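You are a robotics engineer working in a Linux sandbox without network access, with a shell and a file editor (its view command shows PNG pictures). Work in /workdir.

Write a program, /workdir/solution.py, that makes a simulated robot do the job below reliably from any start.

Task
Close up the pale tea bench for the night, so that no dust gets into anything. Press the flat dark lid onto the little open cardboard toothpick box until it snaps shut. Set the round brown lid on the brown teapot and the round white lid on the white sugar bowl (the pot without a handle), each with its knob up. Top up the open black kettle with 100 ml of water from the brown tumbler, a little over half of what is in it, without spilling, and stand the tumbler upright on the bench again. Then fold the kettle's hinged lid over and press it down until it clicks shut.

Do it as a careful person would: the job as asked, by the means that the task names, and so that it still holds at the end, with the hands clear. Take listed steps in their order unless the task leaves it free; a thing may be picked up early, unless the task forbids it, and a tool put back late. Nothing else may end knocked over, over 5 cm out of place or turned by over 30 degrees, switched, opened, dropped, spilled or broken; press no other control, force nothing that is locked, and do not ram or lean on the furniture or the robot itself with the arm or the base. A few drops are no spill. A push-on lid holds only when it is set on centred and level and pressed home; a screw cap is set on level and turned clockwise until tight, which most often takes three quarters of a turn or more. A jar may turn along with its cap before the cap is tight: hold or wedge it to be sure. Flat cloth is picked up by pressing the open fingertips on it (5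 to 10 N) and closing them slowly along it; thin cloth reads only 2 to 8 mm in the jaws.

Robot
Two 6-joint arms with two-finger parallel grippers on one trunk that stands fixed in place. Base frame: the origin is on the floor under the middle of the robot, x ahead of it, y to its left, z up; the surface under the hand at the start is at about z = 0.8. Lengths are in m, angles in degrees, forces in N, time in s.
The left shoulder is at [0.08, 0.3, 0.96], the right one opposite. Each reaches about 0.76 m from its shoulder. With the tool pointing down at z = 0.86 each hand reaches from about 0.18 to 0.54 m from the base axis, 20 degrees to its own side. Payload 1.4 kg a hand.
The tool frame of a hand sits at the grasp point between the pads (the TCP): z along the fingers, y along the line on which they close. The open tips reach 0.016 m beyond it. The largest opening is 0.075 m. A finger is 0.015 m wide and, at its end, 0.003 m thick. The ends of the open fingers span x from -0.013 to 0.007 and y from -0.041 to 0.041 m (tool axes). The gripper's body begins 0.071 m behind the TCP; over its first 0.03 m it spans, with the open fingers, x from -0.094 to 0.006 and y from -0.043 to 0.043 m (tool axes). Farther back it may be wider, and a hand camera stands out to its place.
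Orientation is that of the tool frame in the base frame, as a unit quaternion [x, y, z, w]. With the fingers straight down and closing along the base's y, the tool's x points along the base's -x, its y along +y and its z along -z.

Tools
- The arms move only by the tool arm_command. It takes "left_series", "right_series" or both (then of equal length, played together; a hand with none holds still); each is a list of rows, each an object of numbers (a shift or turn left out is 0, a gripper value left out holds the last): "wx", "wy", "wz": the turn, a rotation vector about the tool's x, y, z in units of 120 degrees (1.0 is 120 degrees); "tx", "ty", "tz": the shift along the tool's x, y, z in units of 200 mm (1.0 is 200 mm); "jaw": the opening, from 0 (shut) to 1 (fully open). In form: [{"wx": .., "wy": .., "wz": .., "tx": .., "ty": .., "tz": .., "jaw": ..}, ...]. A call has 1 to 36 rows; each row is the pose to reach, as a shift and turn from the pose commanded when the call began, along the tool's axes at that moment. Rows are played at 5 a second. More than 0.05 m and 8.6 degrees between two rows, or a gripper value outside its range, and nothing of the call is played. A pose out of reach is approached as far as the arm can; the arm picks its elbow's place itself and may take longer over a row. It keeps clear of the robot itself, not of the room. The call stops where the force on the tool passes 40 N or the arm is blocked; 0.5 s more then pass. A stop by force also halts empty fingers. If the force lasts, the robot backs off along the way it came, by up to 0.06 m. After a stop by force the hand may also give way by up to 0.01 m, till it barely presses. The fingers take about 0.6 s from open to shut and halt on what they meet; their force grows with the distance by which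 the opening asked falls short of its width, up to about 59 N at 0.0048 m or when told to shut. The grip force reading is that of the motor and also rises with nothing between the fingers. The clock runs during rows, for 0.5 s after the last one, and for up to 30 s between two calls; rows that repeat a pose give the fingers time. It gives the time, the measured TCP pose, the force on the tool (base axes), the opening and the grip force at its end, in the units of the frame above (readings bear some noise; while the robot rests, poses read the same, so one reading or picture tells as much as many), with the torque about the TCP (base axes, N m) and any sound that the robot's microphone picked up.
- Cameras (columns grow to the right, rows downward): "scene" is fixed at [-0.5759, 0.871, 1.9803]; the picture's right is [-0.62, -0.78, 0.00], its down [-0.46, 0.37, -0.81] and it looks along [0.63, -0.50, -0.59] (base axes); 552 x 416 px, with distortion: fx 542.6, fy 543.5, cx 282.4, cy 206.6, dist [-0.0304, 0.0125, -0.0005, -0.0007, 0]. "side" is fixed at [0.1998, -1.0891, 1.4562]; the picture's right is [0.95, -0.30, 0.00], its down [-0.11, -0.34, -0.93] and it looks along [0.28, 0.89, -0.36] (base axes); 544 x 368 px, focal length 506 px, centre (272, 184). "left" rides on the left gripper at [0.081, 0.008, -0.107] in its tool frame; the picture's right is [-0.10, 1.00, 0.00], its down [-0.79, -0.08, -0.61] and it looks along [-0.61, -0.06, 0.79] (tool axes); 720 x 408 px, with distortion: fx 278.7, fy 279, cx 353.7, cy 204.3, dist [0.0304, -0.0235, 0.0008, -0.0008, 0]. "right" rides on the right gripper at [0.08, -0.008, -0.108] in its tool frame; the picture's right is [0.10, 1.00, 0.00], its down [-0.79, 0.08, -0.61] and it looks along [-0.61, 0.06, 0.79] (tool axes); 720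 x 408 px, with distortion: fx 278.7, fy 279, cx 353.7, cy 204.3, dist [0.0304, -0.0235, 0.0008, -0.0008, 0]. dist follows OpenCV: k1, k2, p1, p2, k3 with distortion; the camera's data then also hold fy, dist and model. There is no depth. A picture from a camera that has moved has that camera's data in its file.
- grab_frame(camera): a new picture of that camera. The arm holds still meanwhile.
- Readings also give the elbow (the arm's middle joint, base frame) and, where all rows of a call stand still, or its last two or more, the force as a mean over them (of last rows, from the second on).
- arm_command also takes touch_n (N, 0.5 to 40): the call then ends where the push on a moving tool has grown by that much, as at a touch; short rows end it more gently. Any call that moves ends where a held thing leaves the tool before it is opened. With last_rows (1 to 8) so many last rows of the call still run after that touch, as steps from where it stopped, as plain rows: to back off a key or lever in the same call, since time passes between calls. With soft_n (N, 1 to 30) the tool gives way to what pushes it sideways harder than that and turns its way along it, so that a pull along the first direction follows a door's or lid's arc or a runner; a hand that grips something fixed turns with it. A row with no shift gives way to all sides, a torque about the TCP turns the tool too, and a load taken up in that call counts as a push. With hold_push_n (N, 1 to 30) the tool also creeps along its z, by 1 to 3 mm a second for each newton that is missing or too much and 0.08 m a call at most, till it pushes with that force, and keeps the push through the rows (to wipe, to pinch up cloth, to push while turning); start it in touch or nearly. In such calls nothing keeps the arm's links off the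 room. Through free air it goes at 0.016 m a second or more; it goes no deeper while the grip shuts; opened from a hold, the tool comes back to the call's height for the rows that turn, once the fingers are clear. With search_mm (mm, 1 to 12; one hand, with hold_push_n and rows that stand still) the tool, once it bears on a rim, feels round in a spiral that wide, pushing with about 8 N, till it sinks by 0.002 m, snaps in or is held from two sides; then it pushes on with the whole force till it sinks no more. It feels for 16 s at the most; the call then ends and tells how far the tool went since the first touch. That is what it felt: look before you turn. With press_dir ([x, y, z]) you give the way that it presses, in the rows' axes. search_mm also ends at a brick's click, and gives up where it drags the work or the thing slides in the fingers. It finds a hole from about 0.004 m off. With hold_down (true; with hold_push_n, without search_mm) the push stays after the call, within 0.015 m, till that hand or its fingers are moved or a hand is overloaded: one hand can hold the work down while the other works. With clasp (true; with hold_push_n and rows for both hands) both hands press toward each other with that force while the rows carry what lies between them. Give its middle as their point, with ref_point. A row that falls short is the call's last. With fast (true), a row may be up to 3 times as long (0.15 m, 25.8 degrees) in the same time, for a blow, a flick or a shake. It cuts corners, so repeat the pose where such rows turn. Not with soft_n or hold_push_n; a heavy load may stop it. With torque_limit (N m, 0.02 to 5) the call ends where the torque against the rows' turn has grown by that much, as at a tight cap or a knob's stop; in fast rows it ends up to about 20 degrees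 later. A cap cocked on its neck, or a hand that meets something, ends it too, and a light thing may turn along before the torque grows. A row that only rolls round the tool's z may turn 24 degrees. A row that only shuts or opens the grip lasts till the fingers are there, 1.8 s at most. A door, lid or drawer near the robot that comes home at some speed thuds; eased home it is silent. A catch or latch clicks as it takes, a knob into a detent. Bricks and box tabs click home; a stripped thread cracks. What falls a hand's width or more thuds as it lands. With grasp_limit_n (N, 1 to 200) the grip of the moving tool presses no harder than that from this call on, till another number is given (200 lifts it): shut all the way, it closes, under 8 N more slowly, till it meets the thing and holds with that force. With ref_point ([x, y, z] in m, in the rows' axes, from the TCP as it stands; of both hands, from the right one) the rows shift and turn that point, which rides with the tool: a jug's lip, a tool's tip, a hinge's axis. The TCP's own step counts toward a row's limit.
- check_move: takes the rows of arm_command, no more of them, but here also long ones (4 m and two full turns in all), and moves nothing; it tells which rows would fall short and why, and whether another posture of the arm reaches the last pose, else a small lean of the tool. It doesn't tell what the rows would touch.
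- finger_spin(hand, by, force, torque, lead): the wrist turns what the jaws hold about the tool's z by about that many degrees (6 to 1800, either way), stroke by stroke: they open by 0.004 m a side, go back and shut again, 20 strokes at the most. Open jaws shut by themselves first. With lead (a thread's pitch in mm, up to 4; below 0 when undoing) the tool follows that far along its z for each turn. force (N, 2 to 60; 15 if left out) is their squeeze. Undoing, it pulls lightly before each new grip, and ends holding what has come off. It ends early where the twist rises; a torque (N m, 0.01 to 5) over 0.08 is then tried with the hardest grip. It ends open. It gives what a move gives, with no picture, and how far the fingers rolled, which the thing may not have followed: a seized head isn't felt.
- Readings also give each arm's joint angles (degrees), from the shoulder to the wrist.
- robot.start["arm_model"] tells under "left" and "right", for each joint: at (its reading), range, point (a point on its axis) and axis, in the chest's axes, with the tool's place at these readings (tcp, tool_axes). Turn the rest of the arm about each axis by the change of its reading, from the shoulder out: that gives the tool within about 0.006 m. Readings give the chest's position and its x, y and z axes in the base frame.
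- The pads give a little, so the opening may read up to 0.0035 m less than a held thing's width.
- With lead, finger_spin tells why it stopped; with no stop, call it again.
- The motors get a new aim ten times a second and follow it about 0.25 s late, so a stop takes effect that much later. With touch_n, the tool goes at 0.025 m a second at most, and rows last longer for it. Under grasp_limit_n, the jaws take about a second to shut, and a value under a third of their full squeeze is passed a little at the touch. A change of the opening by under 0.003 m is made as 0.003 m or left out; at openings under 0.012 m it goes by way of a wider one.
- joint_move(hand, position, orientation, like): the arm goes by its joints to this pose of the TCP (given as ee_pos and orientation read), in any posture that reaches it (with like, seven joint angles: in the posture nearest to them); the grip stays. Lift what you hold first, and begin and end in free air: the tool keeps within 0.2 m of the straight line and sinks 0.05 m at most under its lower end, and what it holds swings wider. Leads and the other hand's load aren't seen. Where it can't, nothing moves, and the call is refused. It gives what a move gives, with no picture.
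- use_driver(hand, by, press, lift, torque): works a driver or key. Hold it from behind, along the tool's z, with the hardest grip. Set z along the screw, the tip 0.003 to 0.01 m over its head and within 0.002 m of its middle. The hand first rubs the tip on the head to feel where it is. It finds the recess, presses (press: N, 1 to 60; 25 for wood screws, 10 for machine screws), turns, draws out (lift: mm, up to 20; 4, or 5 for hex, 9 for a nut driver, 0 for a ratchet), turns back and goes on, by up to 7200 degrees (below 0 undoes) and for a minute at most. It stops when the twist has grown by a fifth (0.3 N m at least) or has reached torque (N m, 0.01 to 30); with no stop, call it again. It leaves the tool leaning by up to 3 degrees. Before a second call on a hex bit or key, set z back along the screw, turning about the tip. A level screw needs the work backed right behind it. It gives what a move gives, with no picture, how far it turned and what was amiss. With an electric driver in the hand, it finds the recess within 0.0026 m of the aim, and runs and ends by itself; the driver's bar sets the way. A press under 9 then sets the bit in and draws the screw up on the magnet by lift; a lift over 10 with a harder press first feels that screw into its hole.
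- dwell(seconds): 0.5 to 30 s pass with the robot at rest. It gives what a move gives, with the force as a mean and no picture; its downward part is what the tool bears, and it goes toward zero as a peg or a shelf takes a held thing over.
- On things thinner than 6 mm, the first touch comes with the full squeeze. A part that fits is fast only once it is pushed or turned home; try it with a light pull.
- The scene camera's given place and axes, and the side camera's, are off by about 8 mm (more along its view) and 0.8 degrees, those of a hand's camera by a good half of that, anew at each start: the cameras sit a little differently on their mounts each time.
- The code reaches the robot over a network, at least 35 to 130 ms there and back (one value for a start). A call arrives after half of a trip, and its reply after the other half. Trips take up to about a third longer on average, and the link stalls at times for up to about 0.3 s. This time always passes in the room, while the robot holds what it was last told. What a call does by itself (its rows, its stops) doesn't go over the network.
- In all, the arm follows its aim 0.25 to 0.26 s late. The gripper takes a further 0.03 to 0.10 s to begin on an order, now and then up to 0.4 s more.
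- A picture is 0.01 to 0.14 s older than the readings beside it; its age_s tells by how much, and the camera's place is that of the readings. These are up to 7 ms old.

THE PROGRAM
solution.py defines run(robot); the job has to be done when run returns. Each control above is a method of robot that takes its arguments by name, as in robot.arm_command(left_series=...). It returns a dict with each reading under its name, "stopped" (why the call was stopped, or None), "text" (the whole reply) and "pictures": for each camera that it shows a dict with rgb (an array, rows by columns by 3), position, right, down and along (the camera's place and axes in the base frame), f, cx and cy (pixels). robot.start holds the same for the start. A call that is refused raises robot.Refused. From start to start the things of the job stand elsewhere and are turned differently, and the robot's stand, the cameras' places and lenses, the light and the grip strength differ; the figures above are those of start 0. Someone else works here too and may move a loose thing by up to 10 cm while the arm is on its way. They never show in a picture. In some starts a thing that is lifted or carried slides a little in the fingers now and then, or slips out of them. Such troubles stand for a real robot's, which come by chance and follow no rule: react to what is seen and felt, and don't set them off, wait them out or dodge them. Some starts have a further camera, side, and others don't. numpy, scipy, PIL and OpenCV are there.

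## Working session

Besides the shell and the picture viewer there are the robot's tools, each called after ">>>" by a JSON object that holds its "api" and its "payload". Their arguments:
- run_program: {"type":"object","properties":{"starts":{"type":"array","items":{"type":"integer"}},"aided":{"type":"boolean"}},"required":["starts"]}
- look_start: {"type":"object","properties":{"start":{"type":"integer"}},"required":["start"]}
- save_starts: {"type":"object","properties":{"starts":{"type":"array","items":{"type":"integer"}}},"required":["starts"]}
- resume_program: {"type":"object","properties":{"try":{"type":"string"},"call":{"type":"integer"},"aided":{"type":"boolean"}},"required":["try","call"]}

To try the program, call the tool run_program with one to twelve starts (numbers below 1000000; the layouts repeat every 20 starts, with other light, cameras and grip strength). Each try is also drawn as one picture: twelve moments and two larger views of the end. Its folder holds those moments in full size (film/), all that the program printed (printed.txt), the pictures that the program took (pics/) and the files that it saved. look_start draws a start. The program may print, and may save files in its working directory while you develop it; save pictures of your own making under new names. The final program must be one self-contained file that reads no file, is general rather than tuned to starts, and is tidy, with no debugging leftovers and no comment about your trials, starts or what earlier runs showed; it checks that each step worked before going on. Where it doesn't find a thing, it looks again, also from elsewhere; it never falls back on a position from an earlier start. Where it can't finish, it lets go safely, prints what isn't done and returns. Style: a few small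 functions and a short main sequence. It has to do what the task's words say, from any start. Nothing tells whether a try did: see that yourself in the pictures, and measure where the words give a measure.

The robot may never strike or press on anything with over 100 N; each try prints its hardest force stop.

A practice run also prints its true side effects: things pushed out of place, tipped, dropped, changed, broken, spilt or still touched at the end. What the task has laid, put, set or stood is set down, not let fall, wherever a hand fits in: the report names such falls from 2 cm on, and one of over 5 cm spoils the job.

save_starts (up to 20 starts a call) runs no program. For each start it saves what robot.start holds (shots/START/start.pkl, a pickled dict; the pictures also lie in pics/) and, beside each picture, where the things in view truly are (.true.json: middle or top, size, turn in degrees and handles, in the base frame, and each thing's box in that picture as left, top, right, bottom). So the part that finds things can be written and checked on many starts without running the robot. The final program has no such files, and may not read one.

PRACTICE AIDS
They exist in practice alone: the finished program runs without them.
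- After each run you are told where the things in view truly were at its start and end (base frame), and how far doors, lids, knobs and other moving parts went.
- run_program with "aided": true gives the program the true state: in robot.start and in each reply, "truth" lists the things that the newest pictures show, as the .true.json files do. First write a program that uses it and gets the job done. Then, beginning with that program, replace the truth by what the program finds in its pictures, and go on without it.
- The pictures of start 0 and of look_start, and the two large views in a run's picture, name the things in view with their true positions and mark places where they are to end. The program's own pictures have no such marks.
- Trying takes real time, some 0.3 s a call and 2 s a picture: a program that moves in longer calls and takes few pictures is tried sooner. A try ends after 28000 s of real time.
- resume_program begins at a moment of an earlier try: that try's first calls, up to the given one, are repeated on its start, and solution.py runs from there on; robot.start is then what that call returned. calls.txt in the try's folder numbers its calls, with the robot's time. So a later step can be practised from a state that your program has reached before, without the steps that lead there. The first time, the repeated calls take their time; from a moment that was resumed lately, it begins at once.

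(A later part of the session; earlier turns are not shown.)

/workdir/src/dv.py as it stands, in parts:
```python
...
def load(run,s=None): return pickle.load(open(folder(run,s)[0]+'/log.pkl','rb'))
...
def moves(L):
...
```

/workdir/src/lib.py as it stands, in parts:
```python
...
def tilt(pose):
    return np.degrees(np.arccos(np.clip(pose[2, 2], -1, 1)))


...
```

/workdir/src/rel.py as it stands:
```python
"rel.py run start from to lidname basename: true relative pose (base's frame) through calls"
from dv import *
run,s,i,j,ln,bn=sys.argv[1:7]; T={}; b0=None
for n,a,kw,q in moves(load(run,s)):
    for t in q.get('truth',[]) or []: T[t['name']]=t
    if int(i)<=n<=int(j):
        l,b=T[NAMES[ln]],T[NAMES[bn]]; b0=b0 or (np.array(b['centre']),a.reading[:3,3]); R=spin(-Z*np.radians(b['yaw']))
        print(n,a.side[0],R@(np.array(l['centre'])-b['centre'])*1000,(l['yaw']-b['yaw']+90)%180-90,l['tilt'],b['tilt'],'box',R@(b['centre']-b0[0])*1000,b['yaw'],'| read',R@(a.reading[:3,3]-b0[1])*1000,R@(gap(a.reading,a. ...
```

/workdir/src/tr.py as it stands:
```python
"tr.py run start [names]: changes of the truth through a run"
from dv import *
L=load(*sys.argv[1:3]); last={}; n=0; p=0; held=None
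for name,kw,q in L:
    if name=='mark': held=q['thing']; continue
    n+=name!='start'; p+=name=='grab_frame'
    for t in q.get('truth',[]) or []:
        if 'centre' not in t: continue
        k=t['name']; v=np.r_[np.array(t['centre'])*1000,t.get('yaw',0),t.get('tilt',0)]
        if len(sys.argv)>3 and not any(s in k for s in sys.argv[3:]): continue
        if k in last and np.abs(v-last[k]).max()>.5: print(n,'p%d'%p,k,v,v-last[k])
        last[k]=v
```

>>> {"api": "run_program", "payload": {"starts": [31,32,33,34,35,36,37,38], "aided": true}}

```text
start 31: the program ran to its end; ended at 949 s after 579 calls; force stops 0; side effects: pick box on the floor; pick box was pushed out of place; picture: runs/043_start31/film.png
truly, at the start (base frame, m): empty toothpick box middle [0.394, 0.008, 0.81], turned 34.0 degrees; teapot lid middle [0.472, -0.279, 0.816], turned -177.0 degrees; brown teapot middle [0.602, -0.318, 0.847], turned -84.0 degrees; sugar bowl lid middle [0.417, -0.103, 0.818], turned 153.0 degrees; sugar bowl middle [0.542, -0.137, 0.832], turned -1.0 degrees; smoked tumbler middle [0.53, 0.23, 0.865], turned 90.0 degrees; kettle middle [0.59, 0.037, 0.914], turned -90.0 degrees; tea bench top [0.53, -0.2, 0.8], turned 90.0 degrees; kettle lid middle [0.591, 0.015, 1.072], turned to 82.0 degrees (shut 0.0, open 82.0); white guest towel middle [0.424, 0.29, 0.812], its own corners [[0.478, 0.228, 0.803], [0.481, 0.233, 0.809], [0.503, 0.247, 0.807], [0.479, 0.226, 0.819]], 29% lying open; toothpick box lid middle [0.38, 0.13, 0.804], turned 90.0 degrees; towel warmer switch middle [0.538, 0.49, 0.834], turned to -7.0 degrees (shut -7.0, open 7.0); kettle switch middle [0.493, 0.013, 0.838], turned to 0.0 degrees (shut 0.0, open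 14.0); blue teacup middle [0.45, -0.6, 0.836], turned -140.0 degrees; kettle base middle [0.59, 0.068, 0.811], turned -90.0 degrees; dial middle [0.77, -0.21, 0.848], turned to 0.0 degrees (shut 0.0, open 355.0)
truly, at the end (base frame, m): empty toothpick box middle [0.369, 0.583, 0.01], turned 112.0 degrees; teapot lid middle [0.604, -0.322, 0.903], turned -147.0 degrees; brown teapot middle [0.602, -0.318, 0.847], turned -84.0 degrees; sugar bowl lid middle [0.543, -0.137, 0.876], turned 138.0 degrees; sugar bowl middle [0.542, -0.137, 0.832], turned -1.0 degrees; smoked tumbler middle [0.534, 0.229, 0.865], turned 90.0 degrees; kettle middle [0.59, 0.037, 0.914], turned -90.0 degrees; tea bench top [0.53, -0.2, 0.8], turned 90.0 degrees; kettle lid middle [0.591, 0.065, 1.015], turned to -0.0 degrees (shut 0.0, open 82.0); white guest towel middle [0.424, 0.29, 0.812], its own corners [[0.478, 0.228, 0.803], [0.481, 0.233, 0.809], [0.503, 0.247, 0.807], [0.479, 0.226, 0.819]], 29% lying open; toothpick box lid middle [0.38, 0.13, 0.804], turned 90.0 degrees; towel warmer switch middle [0.538, 0.49, 0.834], turned to -7.0 degrees (shut -7.0, open 7.0); blue teacup middle [0.45, -0.6, 0.836], turned -140.0 degrees; kettle switch middle [0.494, 0.012, 0.838], turned to 0.0 degrees (shut 0.0, open 14.0); towel warmer door middle [0.537, 0.639, 0.999], turned to 0.0 degrees (shut 0.0, open 110.0)
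truly, parts that move: kettle lid turns from 0 (shut) to 82 (open) degrees: 82 at the start, -0 to 82 on the way, -0 at the end; towel warmer switch turns from -7 (shut) to 7 (open) degrees: -7 at the start, -7 to -7 on the way, -7 at the end; kettle switch turns from 0 (shut) to 14 (open) degrees: 0 at the start, 0 to 0 on the way, 0 at the end; dial turns from 0 (shut) to 355 (open) degrees: 0 at the start, 0 to 0 on the way, 0 at the end; towel warmer door turns from 0 (shut) to 110 (open) degrees: 0 at the start, 0 to 0 on the way, 0 at the end; teapot cupboard left door turns from 0 (shut) to 95 (open) degrees: 0 at the start, 0 to 0 on the way, 0 at the end
Trouble: can't find the box
Trouble: can't find the box
Trouble: can't find the box
Trouble: can't find the box
Poured 102 ml into the kettle.
Not done: shut the toothpick box

start 32: the program ran to its end; ended at 426 s after 252 calls; force stops 0; side effects: none; picture: runs/043_start32/film.png
truly, at the start (base frame, m): empty toothpick box middle [0.287, 0.19, 0.81], turned -155.0 degrees; teapot lid middle [0.32, -0.063, 0.816], turned 103.0 degrees; brown teapot middle [0.465, -0.219, 0.847], turned -7.0 degrees; sugar bowl lid middle [0.345, 0.086, 0.818], turned -155.0 degrees; sugar bowl middle [0.48, 0.03, 0.832], turned 90.0 degrees; smoked tumbler middle [0.48, 0.38, 0.865], turned 90.0 degrees; kettle middle [0.54, 0.187, 0.914], turned -90.0 degrees; tea bench top [0.48, -0.05, 0.8], turned 90.0 degrees; kettle lid middle [0.541, 0.165, 1.072], turned to 82.0 degrees (shut 0.0, open 82.0); toothpick box lid middle [0.33, 0.28, 0.804], turned 90.0 degrees; blue teacup middle [0.4, -0.45, 0.836], turned -140.0 degrees; white guest towel middle [0.374, 0.44, 0.812], its own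 corners [[0.428, 0.378, 0.803], [0.431, 0.383, 0.809], [0.453, 0.397, 0.807], [0.429, 0.376, 0.819]], 29% lying open; kettle switch middle [0.443, 0.163, 0.838], turned to 0.0 degrees (shut 0.0, open 14.0); tea tray middle [0.44, -0.54, 0.825], turned 90.0 degrees; kettle base middle [0.54, 0.218, 0.811], turned -90.0 degrees; teaspoon middle [0.51, -0.55, 0.816], turned 95.0 degrees
truly, at the end (base frame, m): empty toothpick box middle [0.294, 0.199, 0.81], turned -155.0 degrees; teapot lid middle [0.47, -0.219, 0.903], turned 73.0 degrees; brown teapot middle [0.465, -0.219, 0.847], turned -7.0 degrees; sugar bowl lid middle [0.479, 0.03, 0.876], turned -172.0 degrees; sugar bowl middle [0.479, 0.03, 0.832], turned 90.0 degrees; smoked tumbler middle [0.485, 0.381, 0.865], turned 90.0 degrees; kettle middle [0.539, 0.188, 0.914], turned -89.0 degrees; tea bench top [0.48, -0.05, 0.8], turned 90.0 degrees; kettle lid middle [0.54, 0.216, 1.015], turned to -0.0 degrees (shut 0.0, open 82.0); toothpick box lid middle [0.294, 0.199, 0.817], turned -155.0 degrees; white guest towel middle [0.374, 0.44, 0.812], its own corners [[0.428, 0.378, 0.803], [0.431, 0.383, 0.809], [0.453, 0.397, 0.807], [0.429, 0.376, 0.819]], 29% lying open; blue teacup middle [0.4, -0.45, 0.836], turned -140.0 degrees; kettle switch middle [0.443, 0.162, 0.838], turned to 0.0 degrees (shut 0.0, open 14.0); kettle base middle [0.54, 0.218, 0.811], turned -90.0 degrees; tea tray middle [0.44, -0.54, 0.825], turned 90.0 degrees; teaspoon middle [0.51, -0.55, 0.816], turned 95.0 degrees
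truly, parts that move: kettle lid turns from 0 (shut) to 82 (open) degrees: 82 at the start, -0 to 82 on the way, -0 at the end; kettle switch turns from 0 (shut) to 14 (open) degrees: 0 at the start, 0 to 0 on the way, 0 at the end; towel warmer switch turns from -7 (shut) to 7 (open) degrees: -7 at the start, -7 to -7 on the way, -7 at the end; dial turns from 0 (shut) to 355 (open) degrees: 0 at the start, 0 to 0 on the way, 0 at the end; teapot cupboard left door turns from 0 (shut) to 95 (open) degrees: 0 at the start, 0 to 0 on the way, 0 at the end
Poured 100 ml into the kettle.
The tea bench is closed up.

start 33: the program ran to its end; ended at 408 s after 236 calls; force stops 0; side effects: none; picture: runs/043_start33/film.png
truly, at the start (base frame, m): empty toothpick box middle [0.388, 0.148, 0.81], turned -158.0 degrees; teapot lid middle [0.429, -0.244, 0.816], turned 164.0 degrees; brown teapot middle [0.667, -0.193, 0.847], turned 83.0 degrees; sugar bowl lid middle [0.467, 0.044, 0.818], turned -150.0 degrees; sugar bowl middle [0.58, -0.02, 0.832], turned 90.0 degrees; smoked tumbler middle [0.58, 0.33, 0.865], turned 90.0 degrees; kettle middle [0.64, 0.137, 0.914], turned -90.0 degrees; kettle lid middle [0.641, 0.115, 1.072], turned to 82.0 degrees (shut 0.0, open 82.0); toothpick box lid middle [0.43, 0.23, 0.804], turned 90.0 degrees; white guest towel middle [0.474, 0.39, 0.812], its own corners [[0.528, 0.328, 0.803], [0.531, 0.333, 0.809], [0.553, 0.347, 0.807], [0.529, 0.326, 0.819]], 29% lying open; blue teacup middle [0.5, -0.5, 0.836], turned -140.0 degrees; kettle switch middle [0.543, 0.113, 0.838], turned to 0.0 degrees (shut 0.0, open 14.0); kettle base middle [0.64, 0.168, 0.811], turned -90.0 degrees; tea tray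 middle [0.54, -0.59, 0.825], turned 90.0 degrees; towel warmer switch middle [0.588, 0.59, 0.834], turned to -7.0 degrees (shut -7.0, open 7.0); teaspoon middle [0.61, -0.6, 0.816], turned 95.0 degrees
truly, at the end (base frame, m): empty toothpick box middle [0.383, 0.143, 0.81], turned -159.0 degrees; teapot lid middle [0.669, -0.19, 0.903], turned -136.0 degrees; brown teapot middle [0.667, -0.193, 0.847], turned 84.0 degrees; sugar bowl lid middle [0.581, -0.021, 0.876], turned -165.0 degrees; sugar bowl middle [0.58, -0.021, 0.832], turned 88.0 degrees; smoked tumbler middle [0.583, 0.329, 0.865], turned 85.0 degrees; kettle middle [0.64, 0.138, 0.914], turned -89.0 degrees; tea bench top [0.58, -0.1, 0.8], turned 90.0 degrees; kettle lid middle [0.64, 0.166, 1.015], turned to -0.0 degrees (shut 0.0, open 82.0); toothpick box lid middle [0.383, 0.143, 0.817], turned -158.0 degrees; white guest towel middle [0.474, 0.39, 0.812], its own corners [[0.528, 0.328, 0.803], [0.531, 0.333, 0.809], [0.553, 0.347, 0.807], [0.529, 0.326, 0.819]], 29% lying open; blue teacup middle [0.5, -0.5, 0.836], turned -140.0 degrees; kettle switch middle [0.543, 0.112, 0.838], turned to 0.0 degrees (shut 0.0, open 14.0)
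truly, parts that move: kettle lid turns from 0 (shut) to 82 (open) degrees: 82 at the start, -0 to 82 on the way, -0 at the end; kettle switch turns from 0 (shut) to 14 (open) degrees: 0 at the start, 0 to 0 on the way, 0 at the end; towel warmer switch turns from -7 (shut) to 7 (open) degrees: -7 at the start, -7 to -7 on the way, -7 at the end; teapot cupboard left door turns from 0 (shut) to 95 (open) degrees: 0 at the start, 0 to 0 on the way, 0 at the end; dial turns from 0 (shut) to 355 (open) degrees: 0 at the start, 0 to 0 on the way, 0 at the end; towel warmer door turns from 0 (shut) to 110 (open) degrees: 0 at the start, 0 to 0 on the way, 0 at the end
Poured 96 ml into the kettle.
The tea bench is closed up.

start 34: the program ran to its end; ended at 484 s after 282 calls; force stops 0; side effects: none; picture: runs/043_start34/film.png
truly, at the start (base frame, m): empty toothpick box middle [0.444, 0.067, 0.81], turned -107.0 degrees; teapot lid middle [0.386, -0.322, 0.816], turned 145.0 degrees; brown teapot middle [0.577, -0.328, 0.847], turned 67.0 degrees; sugar bowl lid middle [0.356, -0.17, 0.818], turned -55.0 degrees; sugar bowl middle [0.44, -0.054, 0.832], turned -3.0 degrees; smoked tumbler middle [0.53, 0.23, 0.865], turned 90.0 degrees; kettle middle [0.59, 0.037, 0.914], turned -90.0 degrees; tea bench top [0.53, -0.2, 0.8], turned 90.0 degrees; kettle lid middle [0.591, 0.015, 1.072], turned to 82.0 degrees (shut 0.0, open 82.0); white guest towel middle [0.424, 0.29, 0.812], its own corners [[0.478, 0.228, 0.803], [0.481, 0.233, 0.809], [0.503, 0.247, 0.807], [0.479, 0.226, 0.819]], 29% lying open; toothpick box lid middle [0.38, 0.13, 0.804], turned 90.0 degrees; towel warmer switch middle [0.538, 0.49, 0.834], turned to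 -7.0 degrees (shut -7.0, open 7.0); blue teacup middle [0.45, -0.6, 0.836], turned -140.0 degrees; kettle switch middle [0.493, 0.013, 0.838], turned to 0.0 degrees (shut 0.0, open 14.0); kettle base middle [0.59, 0.068, 0.811], turned -90.0 degrees; towel chest top drawer middle [0.515, 0.56, 0.646], slid to 0.0 (shut 0.0, open 0.37)
truly, at the end (base frame, m): empty toothpick box middle [0.445, 0.055, 0.81], turned -107.0 degrees; teapot lid middle [0.578, -0.324, 0.903], turned -152.0 degrees; brown teapot middle [0.577, -0.328, 0.847], turned 67.0 degrees; sugar bowl lid middle [0.44, -0.055, 0.876], turned -40.0 degrees; sugar bowl middle [0.44, -0.054, 0.832], turned -3.0 degrees; smoked tumbler middle [0.534, 0.227, 0.865], turned 90.0 degrees; kettle middle [0.59, 0.037, 0.914], turned -90.0 degrees; tea bench top [0.53, -0.2, 0.8], turned 90.0 degrees; kettle lid middle [0.591, 0.065, 1.015], turned to -0.0 degrees (shut 0.0, open 82.0); white guest towel middle [0.424, 0.29, 0.812], its own corners [[0.478, 0.228, 0.803], [0.481, 0.233, 0.809], [0.503, 0.247, 0.807], [0.479, 0.226, 0.819]], 29% lying open; toothpick box lid middle [0.445, 0.055, 0.817], turned 73.0 degrees; towel warmer switch middle [0.538, 0.49, 0.834], turned to -7.0 degrees (shut -7.0, open 7.0); blue teacup middle [0.45, -0.6, 0.836], turned -140.0 degrees; kettle switch middle [0.494, 0.012, 0.838], turned to 0.0 degrees (shut 0.0, open 14.0); towel warmer door middle [0.537, 0.639, 0.999], turned to 0.0 degrees (shut 0.0, open 110.0)
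truly, parts that move: kettle lid turns from 0 (shut) to 82 (open) degrees: 82 at the start, -0 to 82 on the way, -0 at the end; towel warmer switch turns from -7 (shut) to 7 (open) degrees: -7 at the start, -7 to -7 on the way, -7 at the end; kettle switch turns from 0 (shut) to 14 (open) degrees: 0 at the start, 0 to 0 on the way, 0 at the end; towel chest top drawer slides from 0 (shut) to 370 (open) mm: 0 at the start, 0 to 0 on the way, 0 at the end; towel warmer door turns from 0 (shut) to 110 (open) degrees: 0 at the start, 0 to 0 on the way, 0 at the end; dial turns from 0 (shut) to 355 (open) degrees: 0 at the start, 0 to 0 on the way, 0 at the end; teapot cupboard left door turns from 0 (shut) to 95 (open) degrees: 0 at the start, 0 to 0 on the way, 0 at the end
Trouble: the teapot lid isn't where it was
Poured 98 ml into the kettle.
The tea bench is closed up.

start 35: the program ran to its end; ended at 460 s after 258 calls; force stops 0; side effects: none; picture: runs/043_start35/film.png
truly, at the start (base frame, m): empty toothpick box middle [0.374, 0.082, 0.81], turned 91.0 degrees; teapot lid middle [0.406, -0.327, 0.816], turned -80.0 degrees; brown teapot middle [0.644, -0.24, 0.847], turned 8.0 degrees; sugar bowl lid middle [0.455, -0.03, 0.818], turned 154.0 degrees; sugar bowl middle [0.609, -0.095, 0.832], turned -110.0 degrees; smoked tumbler middle [0.58, 0.28, 0.865], turned 90.0 degrees; kettle middle [0.64, 0.087, 0.914], turned -90.0 degrees; tea bench top [0.58, -0.15, 0.8], turned 90.0 degrees; kettle lid middle [0.641, 0.065, 1.072], turned to 82.0 degrees (shut 0.0, open 82.0); white guest towel middle [0.474, 0.34, 0.812], its own corners [[0.528, 0.278, 0.803], [0.531, 0.283, 0.809], [0.553, 0.297, 0.807], [0.529, 0.276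, 0.819]], 29% lying open; toothpick box lid middle [0.43, 0.18, 0.804], turned 90.0 degrees; blue teacup middle [0.5, -0.55, 0.836], turned -140.0 degrees; kettle switch middle [0.543, 0.063, 0.838], turned to 0.0 degrees (shut 0.0, open 14.0); towel warmer switch middle [0.588, 0.54, 0.834], turned to -7.0 degrees (shut -7.0, open 7.0); kettle base middle [0.64, 0.118, 0.811], turned -90.0 degrees; tea tray middle [0.54, -0.64, 0.825], turned 90.0 degrees
truly, at the end (base frame, m): empty toothpick box middle [0.367, 0.077, 0.81], turned 91.0 degrees; teapot lid middle [0.649, -0.24, 0.903], turned -89.0 degrees; brown teapot middle [0.644, -0.24, 0.847], turned 8.0 degrees; sugar bowl lid middle [0.61, -0.095, 0.876], turned 154.0 degrees; sugar bowl middle [0.61, -0.095, 0.832], turned -109.0 degrees; smoked tumbler middle [0.583, 0.28, 0.865], turned 90.0 degrees; kettle middle [0.64, 0.086, 0.914], turned -90.0 degrees; tea bench top [0.58, -0.15, 0.8], turned 90.0 degrees; kettle lid middle [0.64, 0.114, 1.015], turned to -0.0 degrees (shut 0.0, open 82.0); white guest towel middle [0.474, 0.34, 0.812], its own corners [[0.528, 0.278, 0.803], [0.531, 0.283, 0.809], [0.553, 0.297, 0.807], [0.529, 0.276, 0.819]], 29% lying open; toothpick box lid middle [0.367, 0.077, 0.817], turned 91.0 degrees; blue teacup middle [0.5, -0.55, 0.836], turned -140.0 degrees; kettle switch middle [0.543, 0.063, 0.838], turned to 0.0 degrees (shut 0.0, open 14.0)
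truly, parts that move: kettle lid turns from 0 (shut) to 82 (open) degrees: 82 at the start, -0 to 82 on the way, -0 at the end; kettle switch turns from 0 (shut) to 14 (open) degrees: 0 at the start, 0 to 0 on the way, 0 at the end; towel warmer switch turns from -7 (shut) to 7 (open) degrees: -7 at the start, -7 to -7 on the way, -7 at the end; teapot cupboard left door turns from 0 (shut) to 95 (open) degrees: 0 at the start, 0 to 0 on the way, 0 at the end; dial turns from 0 (shut) to 355 (open) degrees: 0 at the start, 0 to 0 on the way, 0 at the end
Trouble: the teapot lid isn't where it was
Poured 102 ml into the kettle.
The tea bench is closed up.

start 36: the program ran to its end; ended at 863 s after 524 calls; force stops 0; side effects: pick box on the floor; pick box was pushed out of place; picture: runs/043_start36/film.png
truly, at the start (base frame, m): empty toothpick box middle [0.441, 0.213, 0.81], turned -89.0 degrees; teapot lid middle [0.34, -0.209, 0.816], turned -66.0 degrees; brown teapot middle [0.544, -0.264, 0.847], turned -22.0 degrees; sugar bowl lid middle [0.412, -0.033, 0.818], turned -118.0 degrees; sugar bowl middle [0.56, -0.1, 0.832], turned 180.0 degrees; smoked tumbler middle [0.53, 0.33, 0.865], turned 90.0 degrees; kettle middle [0.59, 0.137, 0.914], turned -90.0 degrees; tea bench top [0.53, -0.1, 0.8], turned 90.0 degrees; kettle lid middle [0.591, 0.115, 1.072], turned to 82.0 degrees (shut 0.0, open 82.0); toothpick box lid middle [0.38, 0.23, 0.804], turned 90.0 degrees; white guest towel middle [0.424, 0.39, 0.812], its own corners [[0.478, 0.328, 0.803], [0.481, 0.333, 0.809], [0.503, 0.347, 0.807], [0.479, 0.326, 0.819]], 29% lying open; blue teacup middle [0.45, -0.5, 0.836], turned -140.0 degrees; kettle switch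 middle [0.493, 0.113, 0.838], turned to 0.0 degrees (shut 0.0, open 14.0); kettle base middle [0.59, 0.168, 0.811], turned -90.0 degrees; tea tray middle [0.49, -0.59, 0.825], turned 90.0 degrees; towel warmer switch middle [0.538, 0.59, 0.834], turned to -7.0 degrees (shut -7.0, open 7.0)
truly, at the end (base frame, m): empty toothpick box middle [0.307, 0.144, 0.01], turned -93.0 degrees; teapot lid middle [0.549, -0.265, 0.903], turned -170.0 degrees; brown teapot middle [0.544, -0.264, 0.847], turned -22.0 degrees; sugar bowl lid middle [0.561, -0.101, 0.876], turned -134.0 degrees; sugar bowl middle [0.56, -0.1, 0.832], turned 180.0 degrees; smoked tumbler middle [0.534, 0.331, 0.865], turned 90.0 degrees; kettle middle [0.59, 0.137, 0.914], turned -90.0 degrees; tea bench top [0.53, -0.1, 0.8], turned 90.0 degrees; kettle lid middle [0.59, 0.165, 1.015], turned to -0.0 degrees (shut 0.0, open 82.0); toothpick box lid middle [0.381, 0.229, 0.804], turned 90.0 degrees; white guest towel middle [0.424, 0.39, 0.812], its own corners [[0.478, 0.328, 0.803], [0.481, 0.333, 0.809], [0.503, 0.347, 0.807], [0.479, 0.326, 0.819]], 29% lying open; blue teacup middle [0.45, -0.5, 0.836], turned -140.0 degrees; kettle switch middle [0.493, 0.113, 0.838], turned to 0.0 degrees (shut 0.0, open 14.0); kettle base middle [0.59, 0.168, 0.811], turned -90.0 degrees; tea tray middle [0.49, -0.59, 0.825], turned 90.0 degrees; towel warmer switch middle [0.538, 0.59, 0.834], turned to -7.0 degrees (shut -7.0, open 7.0)
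truly, parts that move: kettle lid turns from 0 (shut) to 82 (open) degrees: 82 at the start, -0 to 82 on the way, -0 at the end; kettle switch turns from 0 (shut) to 14 (open) degrees: 0 at the start, 0 to 0 on the way, 0 at the end; towel warmer switch turns from -7 (shut) to 7 (open) degrees: -7 at the start, -7 to -7 on the way, -7 at the end; teapot cupboard left door turns from 0 (shut) to 95 (open) degrees: 0 at the start, 0 to 0 on the way, 0 at the end; dial turns from 0 (shut) to 355 (open) degrees: 0 at the start, 0 to 0 on the way, 0 at the end
Trouble: can't find the box
Trouble: can't find the box
Trouble: can't find the box
Trouble: can't find the box
Poured 103 ml into the kettle.
Not done: shut the toothpick box

start 37: the program ran to its end; ended at 397 s after 234 calls; force stops 0; side effects: none; picture: runs/043_start37/film.png
truly, at the start (base frame, m): empty toothpick box middle [0.44, 0.13, 0.81], turned 91.0 degrees; teapot lid middle [0.455, -0.242, 0.816], turned 64.0 degrees; brown teapot middle [0.635, -0.225, 0.847], turned -157.0 degrees; sugar bowl lid middle [0.446, -0.023, 0.818], turned -161.0 degrees; sugar bowl middle [0.63, -0.02, 0.832], turned 90.0 degrees; smoked tumbler middle [0.63, 0.33, 0.865], turned 90.0 degrees; kettle middle [0.69, 0.137, 0.914], turned -90.0 degrees; tea bench top [0.63, -0.1, 0.8], turned 90.0 degrees; kettle lid middle [0.691, 0.115, 1.072], turned to 82.0 degrees (shut 0.0, open 82.0); toothpick box lid middle [0.48, 0.23, 0.804], turned 90.0 degrees; white guest towel middle [0.524, 0.39, 0.812], its own corners [[0.578, 0.328, 0.803], [0.581, 0.333, 0.809], [0.603, 0.347, 0.807], [0.579, 0.326, 0.819]], 29% lying open; blue teacup middle [0.55, -0.5, 0.836], turned -140.0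 degrees; kettle switch middle [0.593, 0.113, 0.838], turned to 0.0 degrees (shut 0.0, open 14.0); kettle base middle [0.69, 0.168, 0.811], turned -90.0 degrees; tea tray middle [0.59, -0.59, 0.825], turned 90.0 degrees; towel warmer switch middle [0.638, 0.59, 0.834], turned to -7.0 degrees (shut -7.0, open 7.0)
truly, at the end (base frame, m): empty toothpick box middle [0.444, 0.138, 0.81], turned 92.0 degrees; teapot lid middle [0.634, -0.226, 0.903], turned 33.0 degrees; brown teapot middle [0.635, -0.225, 0.847], turned -157.0 degrees; sugar bowl lid middle [0.632, -0.02, 0.876], turned -176.0 degrees; sugar bowl middle [0.63, -0.02, 0.832], turned 91.0 degrees; smoked tumbler middle [0.634, 0.33, 0.865], turned 90.0 degrees; kettle middle [0.69, 0.137, 0.914], turned -90.0 degrees; tea bench top [0.63, -0.1, 0.8], turned 90.0 degrees; kettle lid middle [0.69, 0.165, 1.015], turned to -0.0 degrees (shut 0.0, open 82.0); toothpick box lid middle [0.444, 0.138, 0.817], turned 91.0 degrees; white guest towel middle [0.524, 0.39, 0.812], its own corners [[0.578, 0.328, 0.803], [0.581, 0.333, 0.809], [0.603, 0.347, 0.807], [0.579, 0.326, 0.819]], 29% lying open; blue teacup middle [0.55, -0.5, 0.836], turned -140.0 degrees; kettle switch middle [0.593, 0.112, 0.838], turned to 0.0 degrees (shut 0.0, open 14.0)
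truly, parts that move: kettle lid turns from 0 (shut) to 82 (open) degrees: 82 at the start, -0 to 82 on the way, -0 at the end; kettle switch turns from 0 (shut) to 14 (open) degrees: 0 at the start, 0 to 0 on the way, 0 at the end; towel warmer switch turns from -7 (shut) to 7 (open) degrees: -7 at the start, -7 to -7 on the way, -7 at the end; teapot cupboard left door turns from 0 (shut) to 95 (open) degrees: 0 at the start, 0 to 0 on the way, 0 at the end; dial turns from 0 (shut) to 355 (open) degrees: 0 at the start, 0 to 0 on the way, 0 at the end; towel warmer door turns from 0 (shut) to 110 (open) degrees: 0 at the start, 0 to 0 on the way, 0 at the end
Poured 97 ml into the kettle.
The tea bench is closed up.

start 38: the program ran to its end; ended at 409 s after 243 calls; force stops 0; side effects: none; picture: runs/043_start38/film.png
truly, at the start (base frame, m): empty toothpick box middle [0.492, 0.262, 0.81], turned -83.0 degrees; teapot lid middle [0.4, -0.164, 0.816], turned 79.0 degrees; brown teapot middle [0.636, -0.178, 0.847], turned 49.0 degrees; sugar bowl lid middle [0.491, 0.138, 0.818], turned 83.0 degrees; sugar bowl middle [0.568, 0.0, 0.832], turned -92.0 degrees; smoked tumbler middle [0.58, 0.38, 0.865], turned 90.0 degrees; kettle middle [0.64, 0.187, 0.914], turned -90.0 degrees; tea bench top [0.58, -0.05, 0.8], turned 90.0 degrees; kettle lid middle [0.641, 0.165, 1.072], turned to 82.0 degrees (shut 0.0, open 82.0); toothpick box lid middle [0.43, 0.28, 0.804], turned 90.0 degrees; white guest towel middle [0.474, 0.44, 0.812], its own corners [[0.528, 0.378, 0.803], [0.531, 0.383, 0.809], [0.553, 0.397, 0.807], [0.529, 0.376, 0.819]], 29% lying open; blue teacup middle [0.5, -0.45, 0.836], turned -140.0 degrees; kettle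 switch middle [0.543, 0.163, 0.838], turned to 0.0 degrees (shut 0.0, open 14.0); kettle base middle [0.64, 0.218, 0.811], turned -90.0 degrees; tea tray middle [0.54, -0.54, 0.825], turned 90.0 degrees; teaspoon middle [0.61, -0.55, 0.816], turned 95.0 degrees
truly, at the end (base frame, m): empty toothpick box middle [0.497, 0.27, 0.81], turned -83.0 degrees; teapot lid middle [0.64, -0.176, 0.903], turned 123.0 degrees; brown teapot middle [0.636, -0.178, 0.847], turned 49.0 degrees; sugar bowl lid middle [0.569, 0.0, 0.876], turned 67.0 degrees; sugar bowl middle [0.568, 0.0, 0.832], turned -92.0 degrees; smoked tumbler middle [0.583, 0.38, 0.865], turned 90.0 degrees; kettle middle [0.64, 0.187, 0.914], turned -90.0 degrees; tea bench top [0.58, -0.05, 0.8], turned 90.0 degrees; kettle lid middle [0.64, 0.215, 1.015], turned to -0.0 degrees (shut 0.0, open 82.0); toothpick box lid middle [0.497, 0.27, 0.817], turned 97.0 degrees; white guest towel middle [0.474, 0.44, 0.812], its own corners [[0.528, 0.378, 0.803], [0.531, 0.383, 0.809], [0.553, 0.397, 0.807], [0.529, 0.376, 0.819]], 29% lying open; blue teacup middle [0.5, -0.45, 0.836], turned -140.0 degrees; kettle switch middle [0.543, 0.163, 0.838], turned to 0.0 degrees (shut 0.0, open 14.0); tea tray middle [0.54, -0.54, 0.825], turned 90.0 degrees; kettle base middle [0.64, 0.218, 0.811], turned -90.0 degrees; white teacup middle [0.49, -0.64, 0.836], turned -120.0 degrees
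truly, parts that move: kettle lid turns from 0 (shut) to 82 (open) degrees: 82 at the start, 0 to 82 on the way, -0 at the end; kettle switch turns from 0 (shut) to 14 (open) degrees: 0 at the start, 0 to 0 on the way, 0 at the end; towel warmer switch turns from -7 (shut) to 7 (open) degrees: -7 at the start, -7 to -7 on the way, -7 at the end; teapot cupboard left door turns from 0 (shut) to 95 (open) degrees: 0 at the start, 0 to 0 on the way, 0 at the end; teapot cupboard right door turns from 0 (shut) to 95 (open) degrees: 0 at the start, 0 to 0 on the way, 0 at the end; dial turns from 0 (shut) to 355 (open) degrees: 0 at the start, 0 to 0 on the way, 0 at the end; towel warmer door turns from 0 (shut) to 110 (open) degrees: 0 at the start, 0 to 0 on the way, 0 at the end
Poured 103 ml into the kettle.
The tea bench is closed up.
```

```bash
cd /workdir/src; export OMP_NUM_THREADS=1; for s in 31 36; do echo == $s; head -4 ../runs/043_start$s/notes.txt | cut -c1-150; python3 tr.py 043 $s "empty" | head; done; cat > t54.py <<'EOF'
from dv import *
run,s,j=sys.argv[1:4]
for n,a,kw,q in moves(load(run,s)):
    if n<=int(j): print(n,a.side[0],'t%.1f'%q['time_s'],a.reading[:3,3]*1000,'lean%.0f'%(180-tilt(a.reading)),len(kw[a.side+'_series']),a.force,[l for l in q['text'].splitlines() if l.startswith('heard')],[t['centre'] for t in q.get('truth',[]) if 'empty' in t['name']])
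EOF
python3 t54.py 043 31 30;  python3 t54.py 043 36 30
```

```text
== 31
34 t55 p9 survey
34 t55 p9 survey
38 t62 p10 confirm box lid True [379.9 129.3]
41 t64 p11 confirm box lid True [380.  129.2]
58 p14 empty toothpick box [394.   8. 810.  33.   0.] [ 0.  0.  0. -1.  0.]
59 p14 empty toothpick box [396.  11. 810.  33.   1.] [2. 3. 0. 0. 1.]
60 p14 empty toothpick box [397.  13. 811.  32.   4.] [ 1.  2.  1. -1.  3.]
61 p14 empty toothpick box [398.  12. 810.  31.   1.] [ 1. -1. -1. -1. -3.]
62 p14 empty toothpick box [393.  18. 814.  33.   7.] [-5.  6.  4.  2.  6.]
65 p15 empty toothpick box [339.  15. 842.  20.  38.] [-54.  -3.  28. -13.  31.]
66 p15 empty toothpick box [345.  30. 810.  19.   0.] [  6.  15. -32.  -1. -38.]
90 p21 empty toothpick box [347.  32. 810.  19.   1.] [2. 2. 0. 0. 1.]
91 p21 empty toothpick box [348.  34. 812.  19.   9.] [1. 2. 2. 0. 8.]
92 p21 empty toothpick box [352.  33. 811.  19.   3.] [ 4. -1. -1.  0. -6.]
== 36
35 t57 p9 survey
35 t57 p9 survey
41 t64 p11 confirm box lid True [382.5 227.7]
44 t67 p12 confirm box lid True [382.1 227.6]
77 p20 empty toothpick box [441. 216. 810. -90.   0.] [ 0.  3.  0. -1.  0.]
78 p20 empty toothpick box [444. 218. 810. -89.   0.] [3. 2. 0. 1. 0.]
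79 p20 empty toothpick box [446. 219. 810. -89.   0.] [2. 1. 0. 0. 0.]
80 p20 empty toothpick box [444. 220. 825. -89.   2.] [-2.  1. 15.  0.  2.]
83 p21 empty toothpick box [427. 249. 884. -89.   2.] [-17.  29.  59.   0.   0.]
84 p22 empty toothpick box [427. 249. 885. -89.   2.] [0. 0. 1. 0. 0.]
88 p23 empty toothpick box [ 242.  148. 1012. -130.   10.] [-185. -101.  127.  -41.    8.]
91 p24 empty toothpick box [258. 301. 992. -91.  15.] [ 16. 153. -20.  39.   5.]
95 p25 empty toothpick box [257. 301. 991. -91.  15.] [-1.  0. -1.  0.  0.]
96 p25 empty toothpick box [ 308.  184. 1090. -115.    6.] [  51. -117.   99.  -24.   -9.]
1 l t1.5 [374.4 297.9 929.8] lean1 3 [ 3.3  0.  -1.5] [] [[0.394, 0.008, 0.81]]
2 l t3.7 [ 259.7  302.2 1020.9] lean16 8 [2.9 2.4 4. ] [] [[0.394, 0.008, 0.81]]
5 l t5.7 [ 260.3  298.3 1017.5] lean14 1 [-3.4  0.3 -4.2] [] [[0.394, 0.008, 0.81]]
6 r t6.8 [ 378.5 -299.7  922.9] lean0 3 [ 0.5  0.3 -2. ] [] [[0.394, 0.008, 0.81]]
7 r t9.0 [ 261.  -298.8 1022.2] lean15 8 [ 3.2 -0.4  2.6] [] [[0.394, 0.008, 0.81]]
12 r t12.1 [ 261.5 -301.8 1017.5] lean14 1 [-2.   0.3 -1.6] [] [[0.394, 0.008, 0.81]]
13 l t15.2 [ 244.5  145.6 1041.8] lean21 10 [-1.4  1.3 -2.8] [] [[0.394, 0.008, 0.81]]
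16 l t22.9 [ 259.2  296.9 1019.9] lean12 10 [-0.8 -1.6 -1.2] [] [[0.394, 0.008, 0.81]]
17 r t26.0 [ 243.9 -146.5 1039. ] lean20 10 [ 1.5 -1.2  0.1] [] [[0.394, 0.008, 0.81]]
20 r t31.5 [ 259.  -297.6 1026.1] lean18 10 [1.  1.7 2.2] [] [[0.394, 0.008, 0.81]]
21 l t34.4 [ 307.4  192.3 1109.2] lean21 8 [-1.5  1.9 -4.3] [] [[0.394, 0.008, 0.81]]
24 r t40.0 [ 308.3 -181.4 1125.1] lean27 9 [-2.6 -3.2 -4.9] [] [[0.394, 0.008, 0.81]]
27 l t43.8 [ 322.5  198.6 1050.7] lean50 7 [ 1.9 -0.9  3.1] [] [[0.394, 0.008, 0.81]]
30 r t47.5 [ 313.5 -189.3 1073.3] lean55 7 [1.1 0.8 3. ] [] [[0.394, 0.008, 0.81]]
1 l t1.5 [377.2 303.6 925. ] lean0 3 [ 0.4 -0.2 -3. ] [] [[0.441, 0.213, 0.81]]
2 l t3.7 [ 260.4  300.8 1020. ] lean16 8 [ 1.1 -0.5  0.1] [] [[0.441, 0.213, 0.81]]
5 l t6.3 [ 252.2  352.  1017.8] lean14 4 [ 1.4 -1.1  0.4] [] [[0.441, 0.213, 0.81]]
8 l t9.0 [ 261.6  299.2 1022.2] lean16 4 [-2.8  1.7 -4.1] [] [[0.441, 0.213, 0.81]]
9 r t10.1 [ 375.  -301.2  922.9] lean1 3 [-1.3  1.  -3.3] [] [[0.441, 0.213, 0.81]]
10 r t12.3 [ 261.8 -300.6 1020.9] lean15 8 [ 3.2 -1.   1.1] [] [[0.441, 0.213, 0.81]]
13 r t14.7 [ 261.6 -300.4 1020.7] lean15 1 [ 0.8 -1.3  2.4] [] [[0.441, 0.213, 0.81]]
14 l t17.9 [ 243.2  147.3 1038.3] lean19 10 [ 0.3  2.4 -2.4] [] [[0.441, 0.213, 0.81]]
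17 l t25.4 [ 257.1  298.5 1024.3] lean16 10 [-0.2 -1.8  0.7] [] [[0.441, 0.213, 0.81]]
18 r t28.6 [ 243.1 -141.8 1037.9] lean19 10 [-0.7 -1.9 -2.6] [] [[0.441, 0.213, 0.81]]
21 r t34.2 [ 260.5 -297.  1022.9] lean16 10 [1.3 0.  1.6] [] [[0.441, 0.213, 0.81]]
22 l t37.0 [ 299.4  186.7 1117.6] lean26 8 [ 0.4 -0.9  0.4] [] [[0.441, 0.213, 0.81]]
25 r t42.0 [ 313.  -181.  1120.7] lean25 9 [-1.9 -1.6 -2.8] [] [[0.441, 0.213, 0.81]]
28 l t45.7 [ 309.1  195.6 1067.4] lean55 7 [1.8 0.2 3.4] [] [[0.441, 0.213, 0.81]]
```

```bash
cd /workdir/src; export OMP_NUM_THREADS=1; for s in 31 36; do echo == $s; grep -v "survey$" ../runs/043_start$s/notes.txt | head -24 | cut -c1-150; python3 tr.py 043 $s "empty" | tail -n +11 | head -14; done; python3 rel.py 043 31 54 100 "box lid" box | cut -c1-170; echo; python3 rel.py 043 36 68 84 "box lid" box | cut -c1-170
```

```text
== 31
38 t62 p10 confirm box lid True [379.9 129.3]
41 t64 p11 confirm box lid True [380.  129.2]
43 t68 p11 close_on left box lid w61.8 lean15 [-0.3  0.  -0.6 -0.1  0.1 -0.2]
51 t78 p13 confirm box True [393.7   6.8]
53 t79 p14 check_hold True [-1.1  0.1 -2.6  0.  12.3  0. ]
61 t92 p14 hook_on 12.1 [ 1.9 -1.8  2.9]
68 t99 p16 confirm box False [400.4  10.5]
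82 t124 p20 confirm box True [346.1  30.1]
84 t125 p21 check_hold True [-0.1 -0.1 -0.   0.1  0.1 -0.1]
92 t139 p21 hook_on 12.6 [ 0.6 -2.5  4. ]
100 t145 p24 confirm box True [353.1  31.8]
102 t147 p25 check_hold True [ 0.  -0.1 -0.   0.1  0.1 -0. ]
110 t160 p25 hook_on 12.3 [ 1.1 -1.7  3.8]
116 t166 p27 confirm box True [359.5  35.1]
118 t167 p28 check_hold True [ 0.  -0.1 -0.   0.1  0.1  0. ]
126 t181 p28 hook_on 6.1 [ 3.8 -1.8  2.5]
132 t187 p30 confirm box False [368.7  38.5]
198 t298 p50 survey TROUBLE can't find the box
203 t308 p51 check_hold True [ 0.  -0.  -0.  -0.   0.1  0.1]
211 t315 p51 lower 5.4 [ 0.8 -0.2  5.4 -0.  -0.3 -0.2] [-0.1 -1.6  8.4]
214 t320 p51 let_go
283 t438 p72 survey TROUBLE can't find the box
351 t550 p93 survey TROUBLE can't find the box
413 t654 p111 survey TROUBLE can't find the box
93 p21 empty toothpick box [352.  33. 810.  19.   0.] [ 0.  0. -1.  0. -3.]
108 p25 empty toothpick box [355.  34. 810.  19.   1.] [3. 1. 0. 0. 1.]
109 p25 empty toothpick box [355.  36. 812.  19.   7.] [0. 2. 2. 0. 6.]
110 p25 empty toothpick box [358.  36. 811.  18.   2.] [ 3.  0. -1. -1. -5.]
111 p25 empty toothpick box [358.  36. 810.  18.   0.] [ 0.  0. -1.  0. -2.]
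124 p28 empty toothpick box [361.  37. 810.  18.   0.] [3. 1. 0. 0. 0.]
125 p28 empty toothpick box [360.  39. 810.  18.   0.] [-1.  2.  0.  0.  0.]
126 p28 empty toothpick box [361.  40. 810.  17.   1.] [ 1.  1.  0. -1.  1.]
127 p28 empty toothpick box [357.  44. 819.  19.  13.] [-4.  4.  9.  2. 12.]
129 p29 empty toothpick box [358.  44. 818.  20.  15.] [ 1.  0. -1.  1.  2.]
130 p29 empty toothpick box [356.  59. 884.  17.  19.] [-2. 15. 66. -3.  4.]
131 p30 empty toothpick box [356.  59. 884.  17.  20.] [0. 0. 0. 0. 1.]
132 p30 empty toothpick box [357.  59. 882.  17.  23.] [ 1.  0. -2.  0.  3.]
133 p30 empty toothpick box [ 245.  146. 1003.   48.   32.] [-112.   87.  121.   31.    9.]
== 36
41 t64 p11 confirm box lid True [382.5 227.7]
44 t67 p12 confirm box lid True [382.1 227.6]
50 t75 p12 close_on left box lid w61.8 lean28 [-0.5 -0.4  0.9  0.1  0.1 -0.1]
57 t83 p14 confirm box True [442.8 210.7]
59 t84 p15 check_hold False [0. 0. 0. 0. 0. 0.]
64 t90 p17 check_hold True [-0.8 -0.2 -0.7  0.2 -0.  -0.1]
64 t90 p17 inspect
69 t96 p19 confirm box True [443. 211.]
71 t97 p20 check_hold False [0. 0. 0. 0. 0. 0.]
79 t111 p20 hook_on 4.0 [-3.7 -0.8  1.3]
87 t118 p23 confirm box False [449.1 217.5]
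149 t229 p41 survey TROUBLE can't find the box
154 t237 p42 check_hold False [0. 0. 0. 0. 0. 0.]
163 t245 p42 lower -1.2 [ 0.9 -0.4 -1.2 -0.  -0.2 -0.1] [-7.2  1.1 12.4]
166 t250 p42 let_go
231 t365 p61 survey TROUBLE can't find the box
297 t476 p81 survey TROUBLE can't find the box
361 t584 p100 survey TROUBLE can't find the box
366 t602 p101 confirm teapot lid True [ 339.8 -212.1]
369 t605 p102 confirm teapot lid True [ 339.9 -211.1]
373 t612 p102 close_on right teapot lid w14.4 lean30 [ 0.8 -1.1  1.8  0.1 -0.5  0.1]
383 t628 p104 confirm teapot True [ 543.3 -265.4]
385 t630 p105 check_hold True [ 0.6 -0.3  0.4  0.1 -0.1 -0. ]
395 t639 p105 lower -1.7 [ 3.5  0.4 -1.6  0.1 -1.3 -0.1] [4.2 1.1 6.8]
98 p26 empty toothpick box [ 308.  184. 1091. -115.    6.] [0. 0. 1. 0. 0.]
99 p26 empty toothpick box [ 308.  184. 1090. -115.    6.] [ 0.  0. -1.  0.  0.]
100 p27 empty toothpick box [ 308.  184. 1091. -115.    6.] [0. 0. 1. 0. 0.]
101 p27 empty toothpick box [ 308.  184. 1090. -115.    6.] [ 0.  0. -1.  0.  0.]
102 p27 empty toothpick box [ 329.  193. 1038. -112.   20.] [ 21.   9. -52.   3.  14.]
105 p28 empty toothpick box [ 329.  193. 1038. -112.   19.] [ 0.  0.  0.  0. -1.]
108 p29 empty toothpick box [277. 277. 987. -96.  17.] [-52.  84. -51.  16.  -2.]
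114 p31 empty toothpick box [ 214.   87.  971. -144.   22.] [ -63. -190.  -16.  -48.    5.]
117 p32 empty toothpick box [255. 294. 990. -91.  17.] [ 41. 207.  19.  53.  -5.]
118 p32 empty toothpick box [255. 294. 990. -91.  18.] [0. 0. 0. 0. 1.]
122 p33 empty toothpick box [ 303.  346. 1016.  -80.   19.] [48. 52. 26. 11.  1.]
124 p34 empty toothpick box [ 303.  346. 1016.  -80.   18.] [ 0.  0.  0.  0. -1.]
126 p35 empty toothpick box [ 303.  346. 1016.  -80.   19.] [0. 0. 0. 0. 1.]
128 p35 empty toothpick box [ 281.   85. 1074. -134.   12.] [ -22. -261.   58.  -54.   -7.]
54 l [-28.7 -19.3  42. ] -2.0 6 0 box [0. 0. 0.] 34.0 | read [0. 0. 0.] [-0.4 -2.  -3.1] [-0.8  5.4  0.1] []
55 l [-21.2 -17.1  32. ] -1.0 6 0 box [0. 0. 0.] 34.0 | read [ 9.   3.3 -9.6] [1.  0.5 2.3] [ 0.7 -4.6 -0.2] []
56 l [-12.5  -9.6  22. ] -1.0 7 0 box [0. 0. 0.] 34.0 | read [ 17.1  10.1 -19.6] [ 0.5 -0.5  5. ] [ 0.5 -7.2 -0.5] []
57 l [-7.8 -8.  20. ] -1.0 7 0 box [0. 0. 0.] 34.0 | read [ 21.7  12.6 -21.7] [ 0.3 -0.5  5.3] [ 0.8 -5.4 -0.5] []
58 l [-3.3 -5.  16. ] 0.0 7 0 box [0. 0. 0.] 33.0 | read [ 26.3  15.7 -25.7] [ 0.6 -0.2  5.6] [ 1.  -5.2 -0.5] []
59 l [-0.5 -4.4 16. ] 0.0 6 1 box [3.3 1.4 0. ] 33.0 | read [ 31.4  17.7 -25.8] [0.5 0.6 4.5] [-0.9 -0.8 -0.9] []
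60 l [-0.2 -2.2 14. ] 1.0 4 4 box [5.2 2.7 1. ] 32.0 | read [ 33.5  23.2 -28.9] [0.7 3.1 0.9] [ 1.  -3.5  0.8] []
61 l [ 0.9 -0.5 17. ] 2.0 14 1 box [5.5 1.4 0. ] 31.0 | read [ 35.1  26.  -31.3] [ 0.6  8.6 -8.9] [ 0.7 -2.5  2.9] []
62 l [ 0.  0. 16.] 0.0 11 7 box [4.6 8.9 4. ] 33.0 | read [ 34.1  32.2 -26.4] [ 3.4 -1.8  9.5] [-0.1  0.2 -2.4] []
65 l [ -4.3 -17.6  58. ] 14.0 12 38 box [-49.3  25.4  32. ] 20.0 | read [-30.2  37.3  43.3] [-1.5  2.9  3.3] [ 4.2 -4.5  0.7] []
66 l [-17.7 -29.9  90. ] 15.0 12 0 box [-39.2  36.8   0. ] 19.0 | read [-33.3  36.8  43. ] [-0.  -1.5  4.1] [-0.2  0.4 -1.2] []
69 l [-55.3 137.5 219. ] 30.0 6 0 box [-39.2  36.8   0. ] 19.0 | read [-71.1 203.8 173.1] [-1.3  4.2 -1.3] [ 1.6 -3.   2.2] []
72 l [  9.1 284.5 196. ] 72.0 0 0 box [-39.2  36.8   0. ] 19.0 | read [-16.1 342.6 152.7] [-2.1  2.5 -1. ] [ 1.3 -1.7  0.7] []
73 r [  9.1 284.5 196. ] 72.0 0 0 box [-39.2  36.8   0. ] 19.0 | read [-174.1  -71.6  180.4] [2.  1.8 3.3] [-3.8 -1.5 -5.7] []
76 r [  9.1 284.5 196. ] 72.0 0 0 box [-39.2  36.8   0. ] 19.0 | read [-208.8 -224.9  163.4] [-2.7  0.2 -0.8] [2.7 0.4 3.9] []
79 l [ 0.2 22.1 87. ] 0.0 12 0 box [-39.2  36.8   0. ] 19.0 | read [-16.3  87.   39.4] [-0.7 -3.9 -1. ] [-2.5  5.3 -0.2] []
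80 l [-1.1 21.5 90. ] 0.0 12 0 box [-39.2  36.8   0. ] 19.0 | read [-16.7  86.8  42.9] [ 0.3 -2.2  5.9] [ 0.9 -0.5 -0.6] []
85 l [-25.5 -18.7  39. ] -1.0 6 0 box [-39.2  36.8   0. ] 19.0 | read [-40.6  44.3  -3.4] [-1.  -0.6 -2.1] [-0.5  4.7 -0.3] []
86 l [-20.4 -16.2  31. ] -1.0 7 0 box [-39.2  36.8   0. ] 19.0 | read [-33.8  48.1 -12. ] [ 0.5  3.4 -4.9] [-1.2 -1.6  2.2] []
87 l [-10.5  -9.1  24. ] -1.0 7 0 box [-39.2  36.8   0. ] 19.0 | read [-25.4  54.9 -17.9] [-0.9  2.1 -4.6] [-0.4 -0.9  1.3] []
88 l [-7.7 -6.9 20. ] -1.0 7 0 box [-39.2  36.8   0. ] 19.0 | read [-21.8  57.7 -22.8] [-0.1  1.2 -2.4] [-0.2 -1.5  1.2] []
89 l [-1.6 -4.7 17. ] -1.0 6 0 box [-39.2  36.8   0. ] 19.0 | read [-15.9  59.7 -25.4] [-0.4  2.  -4.7] [-2.3  2.4  1.2] []
90 l [-0.4 -4.1 16. ] -1.0 6 1 box [-36.6  38.    0. ] 19.0 | read [-12.4  61.2 -27.1] [ 1.6  3.7 -5.1] [-1.  -1.8  2.9] []
91 l [ 0.6 -1.3 13. ] -1.0 4 9 box [-35.   39.6   2. ] 19.0 | read [ -9.5  66.4 -29.5] [ 3.3  3.3 -0.6] [ 1.1 -3.6  1.3] []
92 l [ 3.5 -2.2 16. ] -1.0 14 3 box [-31.6  37.3   1. ] 19.0 | read [ -3.4  65.1 -30.9] [  0.2  11.5 -10.9] [-0.2 -2.6  4. ] []
93 l [ 0.7  8.2 20. ] -1.0 12 0 box [-31.6  37.3   0. ] 19.0 | read [ -5.9  75.1 -26.7] [ 4.  -1.4  8.1] [ 0.3 -0.9 -2.6] []
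98 l [ 2.4 16.1 91. ] 0.0 12 0 box [-31.6  37.3   0. ] 19.0 | read [-4.7 82.1 44. ] [3.7 0.5 5.7] [ 3.1 -3.3 -1.1] []

72 l [ 23.6 -20.4  41. ] 1.0 15 0 box [0. 0. 0.] -89.0 | read [0. 0. 0.] [-0.7 -1.5 -3.4] [-0.7 -0.3  1.4] []
73 l [ 20.7 -17.4  36. ] 1.0 15 0 box [0. 0. 0.] -89.0 | read [-5.5  3.9 -5. ] [-1.8 -1.9 -4.8] [ 0.2 -0.5  2.5] []
74 l [ 12.8 -13.2  29. ] 1.0 15 0 box [0. 0. 0.] -89.0 | read [-13.7   7.4 -11.7] [-1.5 -1.4 -5.2] [ 1.4 -1.   1.9] []
75 l [ 7.8 -9.1 23. ] 1.0 15 0 box [0. 0. 0.] -89.0 | read [-18.5  11.7 -17.3] [-1.4 -1.7 -4.3] [ 0.5 -0.4  0.9] []
76 l [ 2.9 -6.1 21. ] 1.0 15 0 box [0. 0. 0.] -89.0 | read [-23.4  14.8 -19.8] [-1.9 -2.  -4.9] [1.4 0.3 2.4] []
77 l [-0. -4. 18.] 2.0 15 0 box [-3.  0.  0.] -90.0 | read [-29.3  16.1 -22.6] [-1.9 -1.6 -4. ] [ 0.7 -0.8  2.6] []
78 l [ 0.  0. 17.] 0.0 10 0 box [-4.9  3.1  0. ] -89.0 | read [-32.8  25.5 -22.4] [-1.  -0.3 -3.3] [-0.9 -3.8  0.4] []
79 l [ 0.  1. 12.] 0.0 1 0 box [-5.9  5.1  0. ] -89.0 | read [-34.7  31.  -26.8] [-2.1 -1.5 -5.8] [ 0.7 -3.7  1.3] []
80 l [-1.  1. 12.] 0.0 1 2 box [-6.9  3.1 15. ] -89.0 | read [-35.7  29.4 -10.5] [-0.4  2.7  5.5] [ 0.9 -0.6 -3.5] []
83 l [ 0.  1. 12.] 0.0 0 2 box [-36.2 -13.4  74. ] -89.0 | read [-64.8  13.2  48.3] [-0.7  0.8  8. ] [ 1.7 -0.2 -2.9] []
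```

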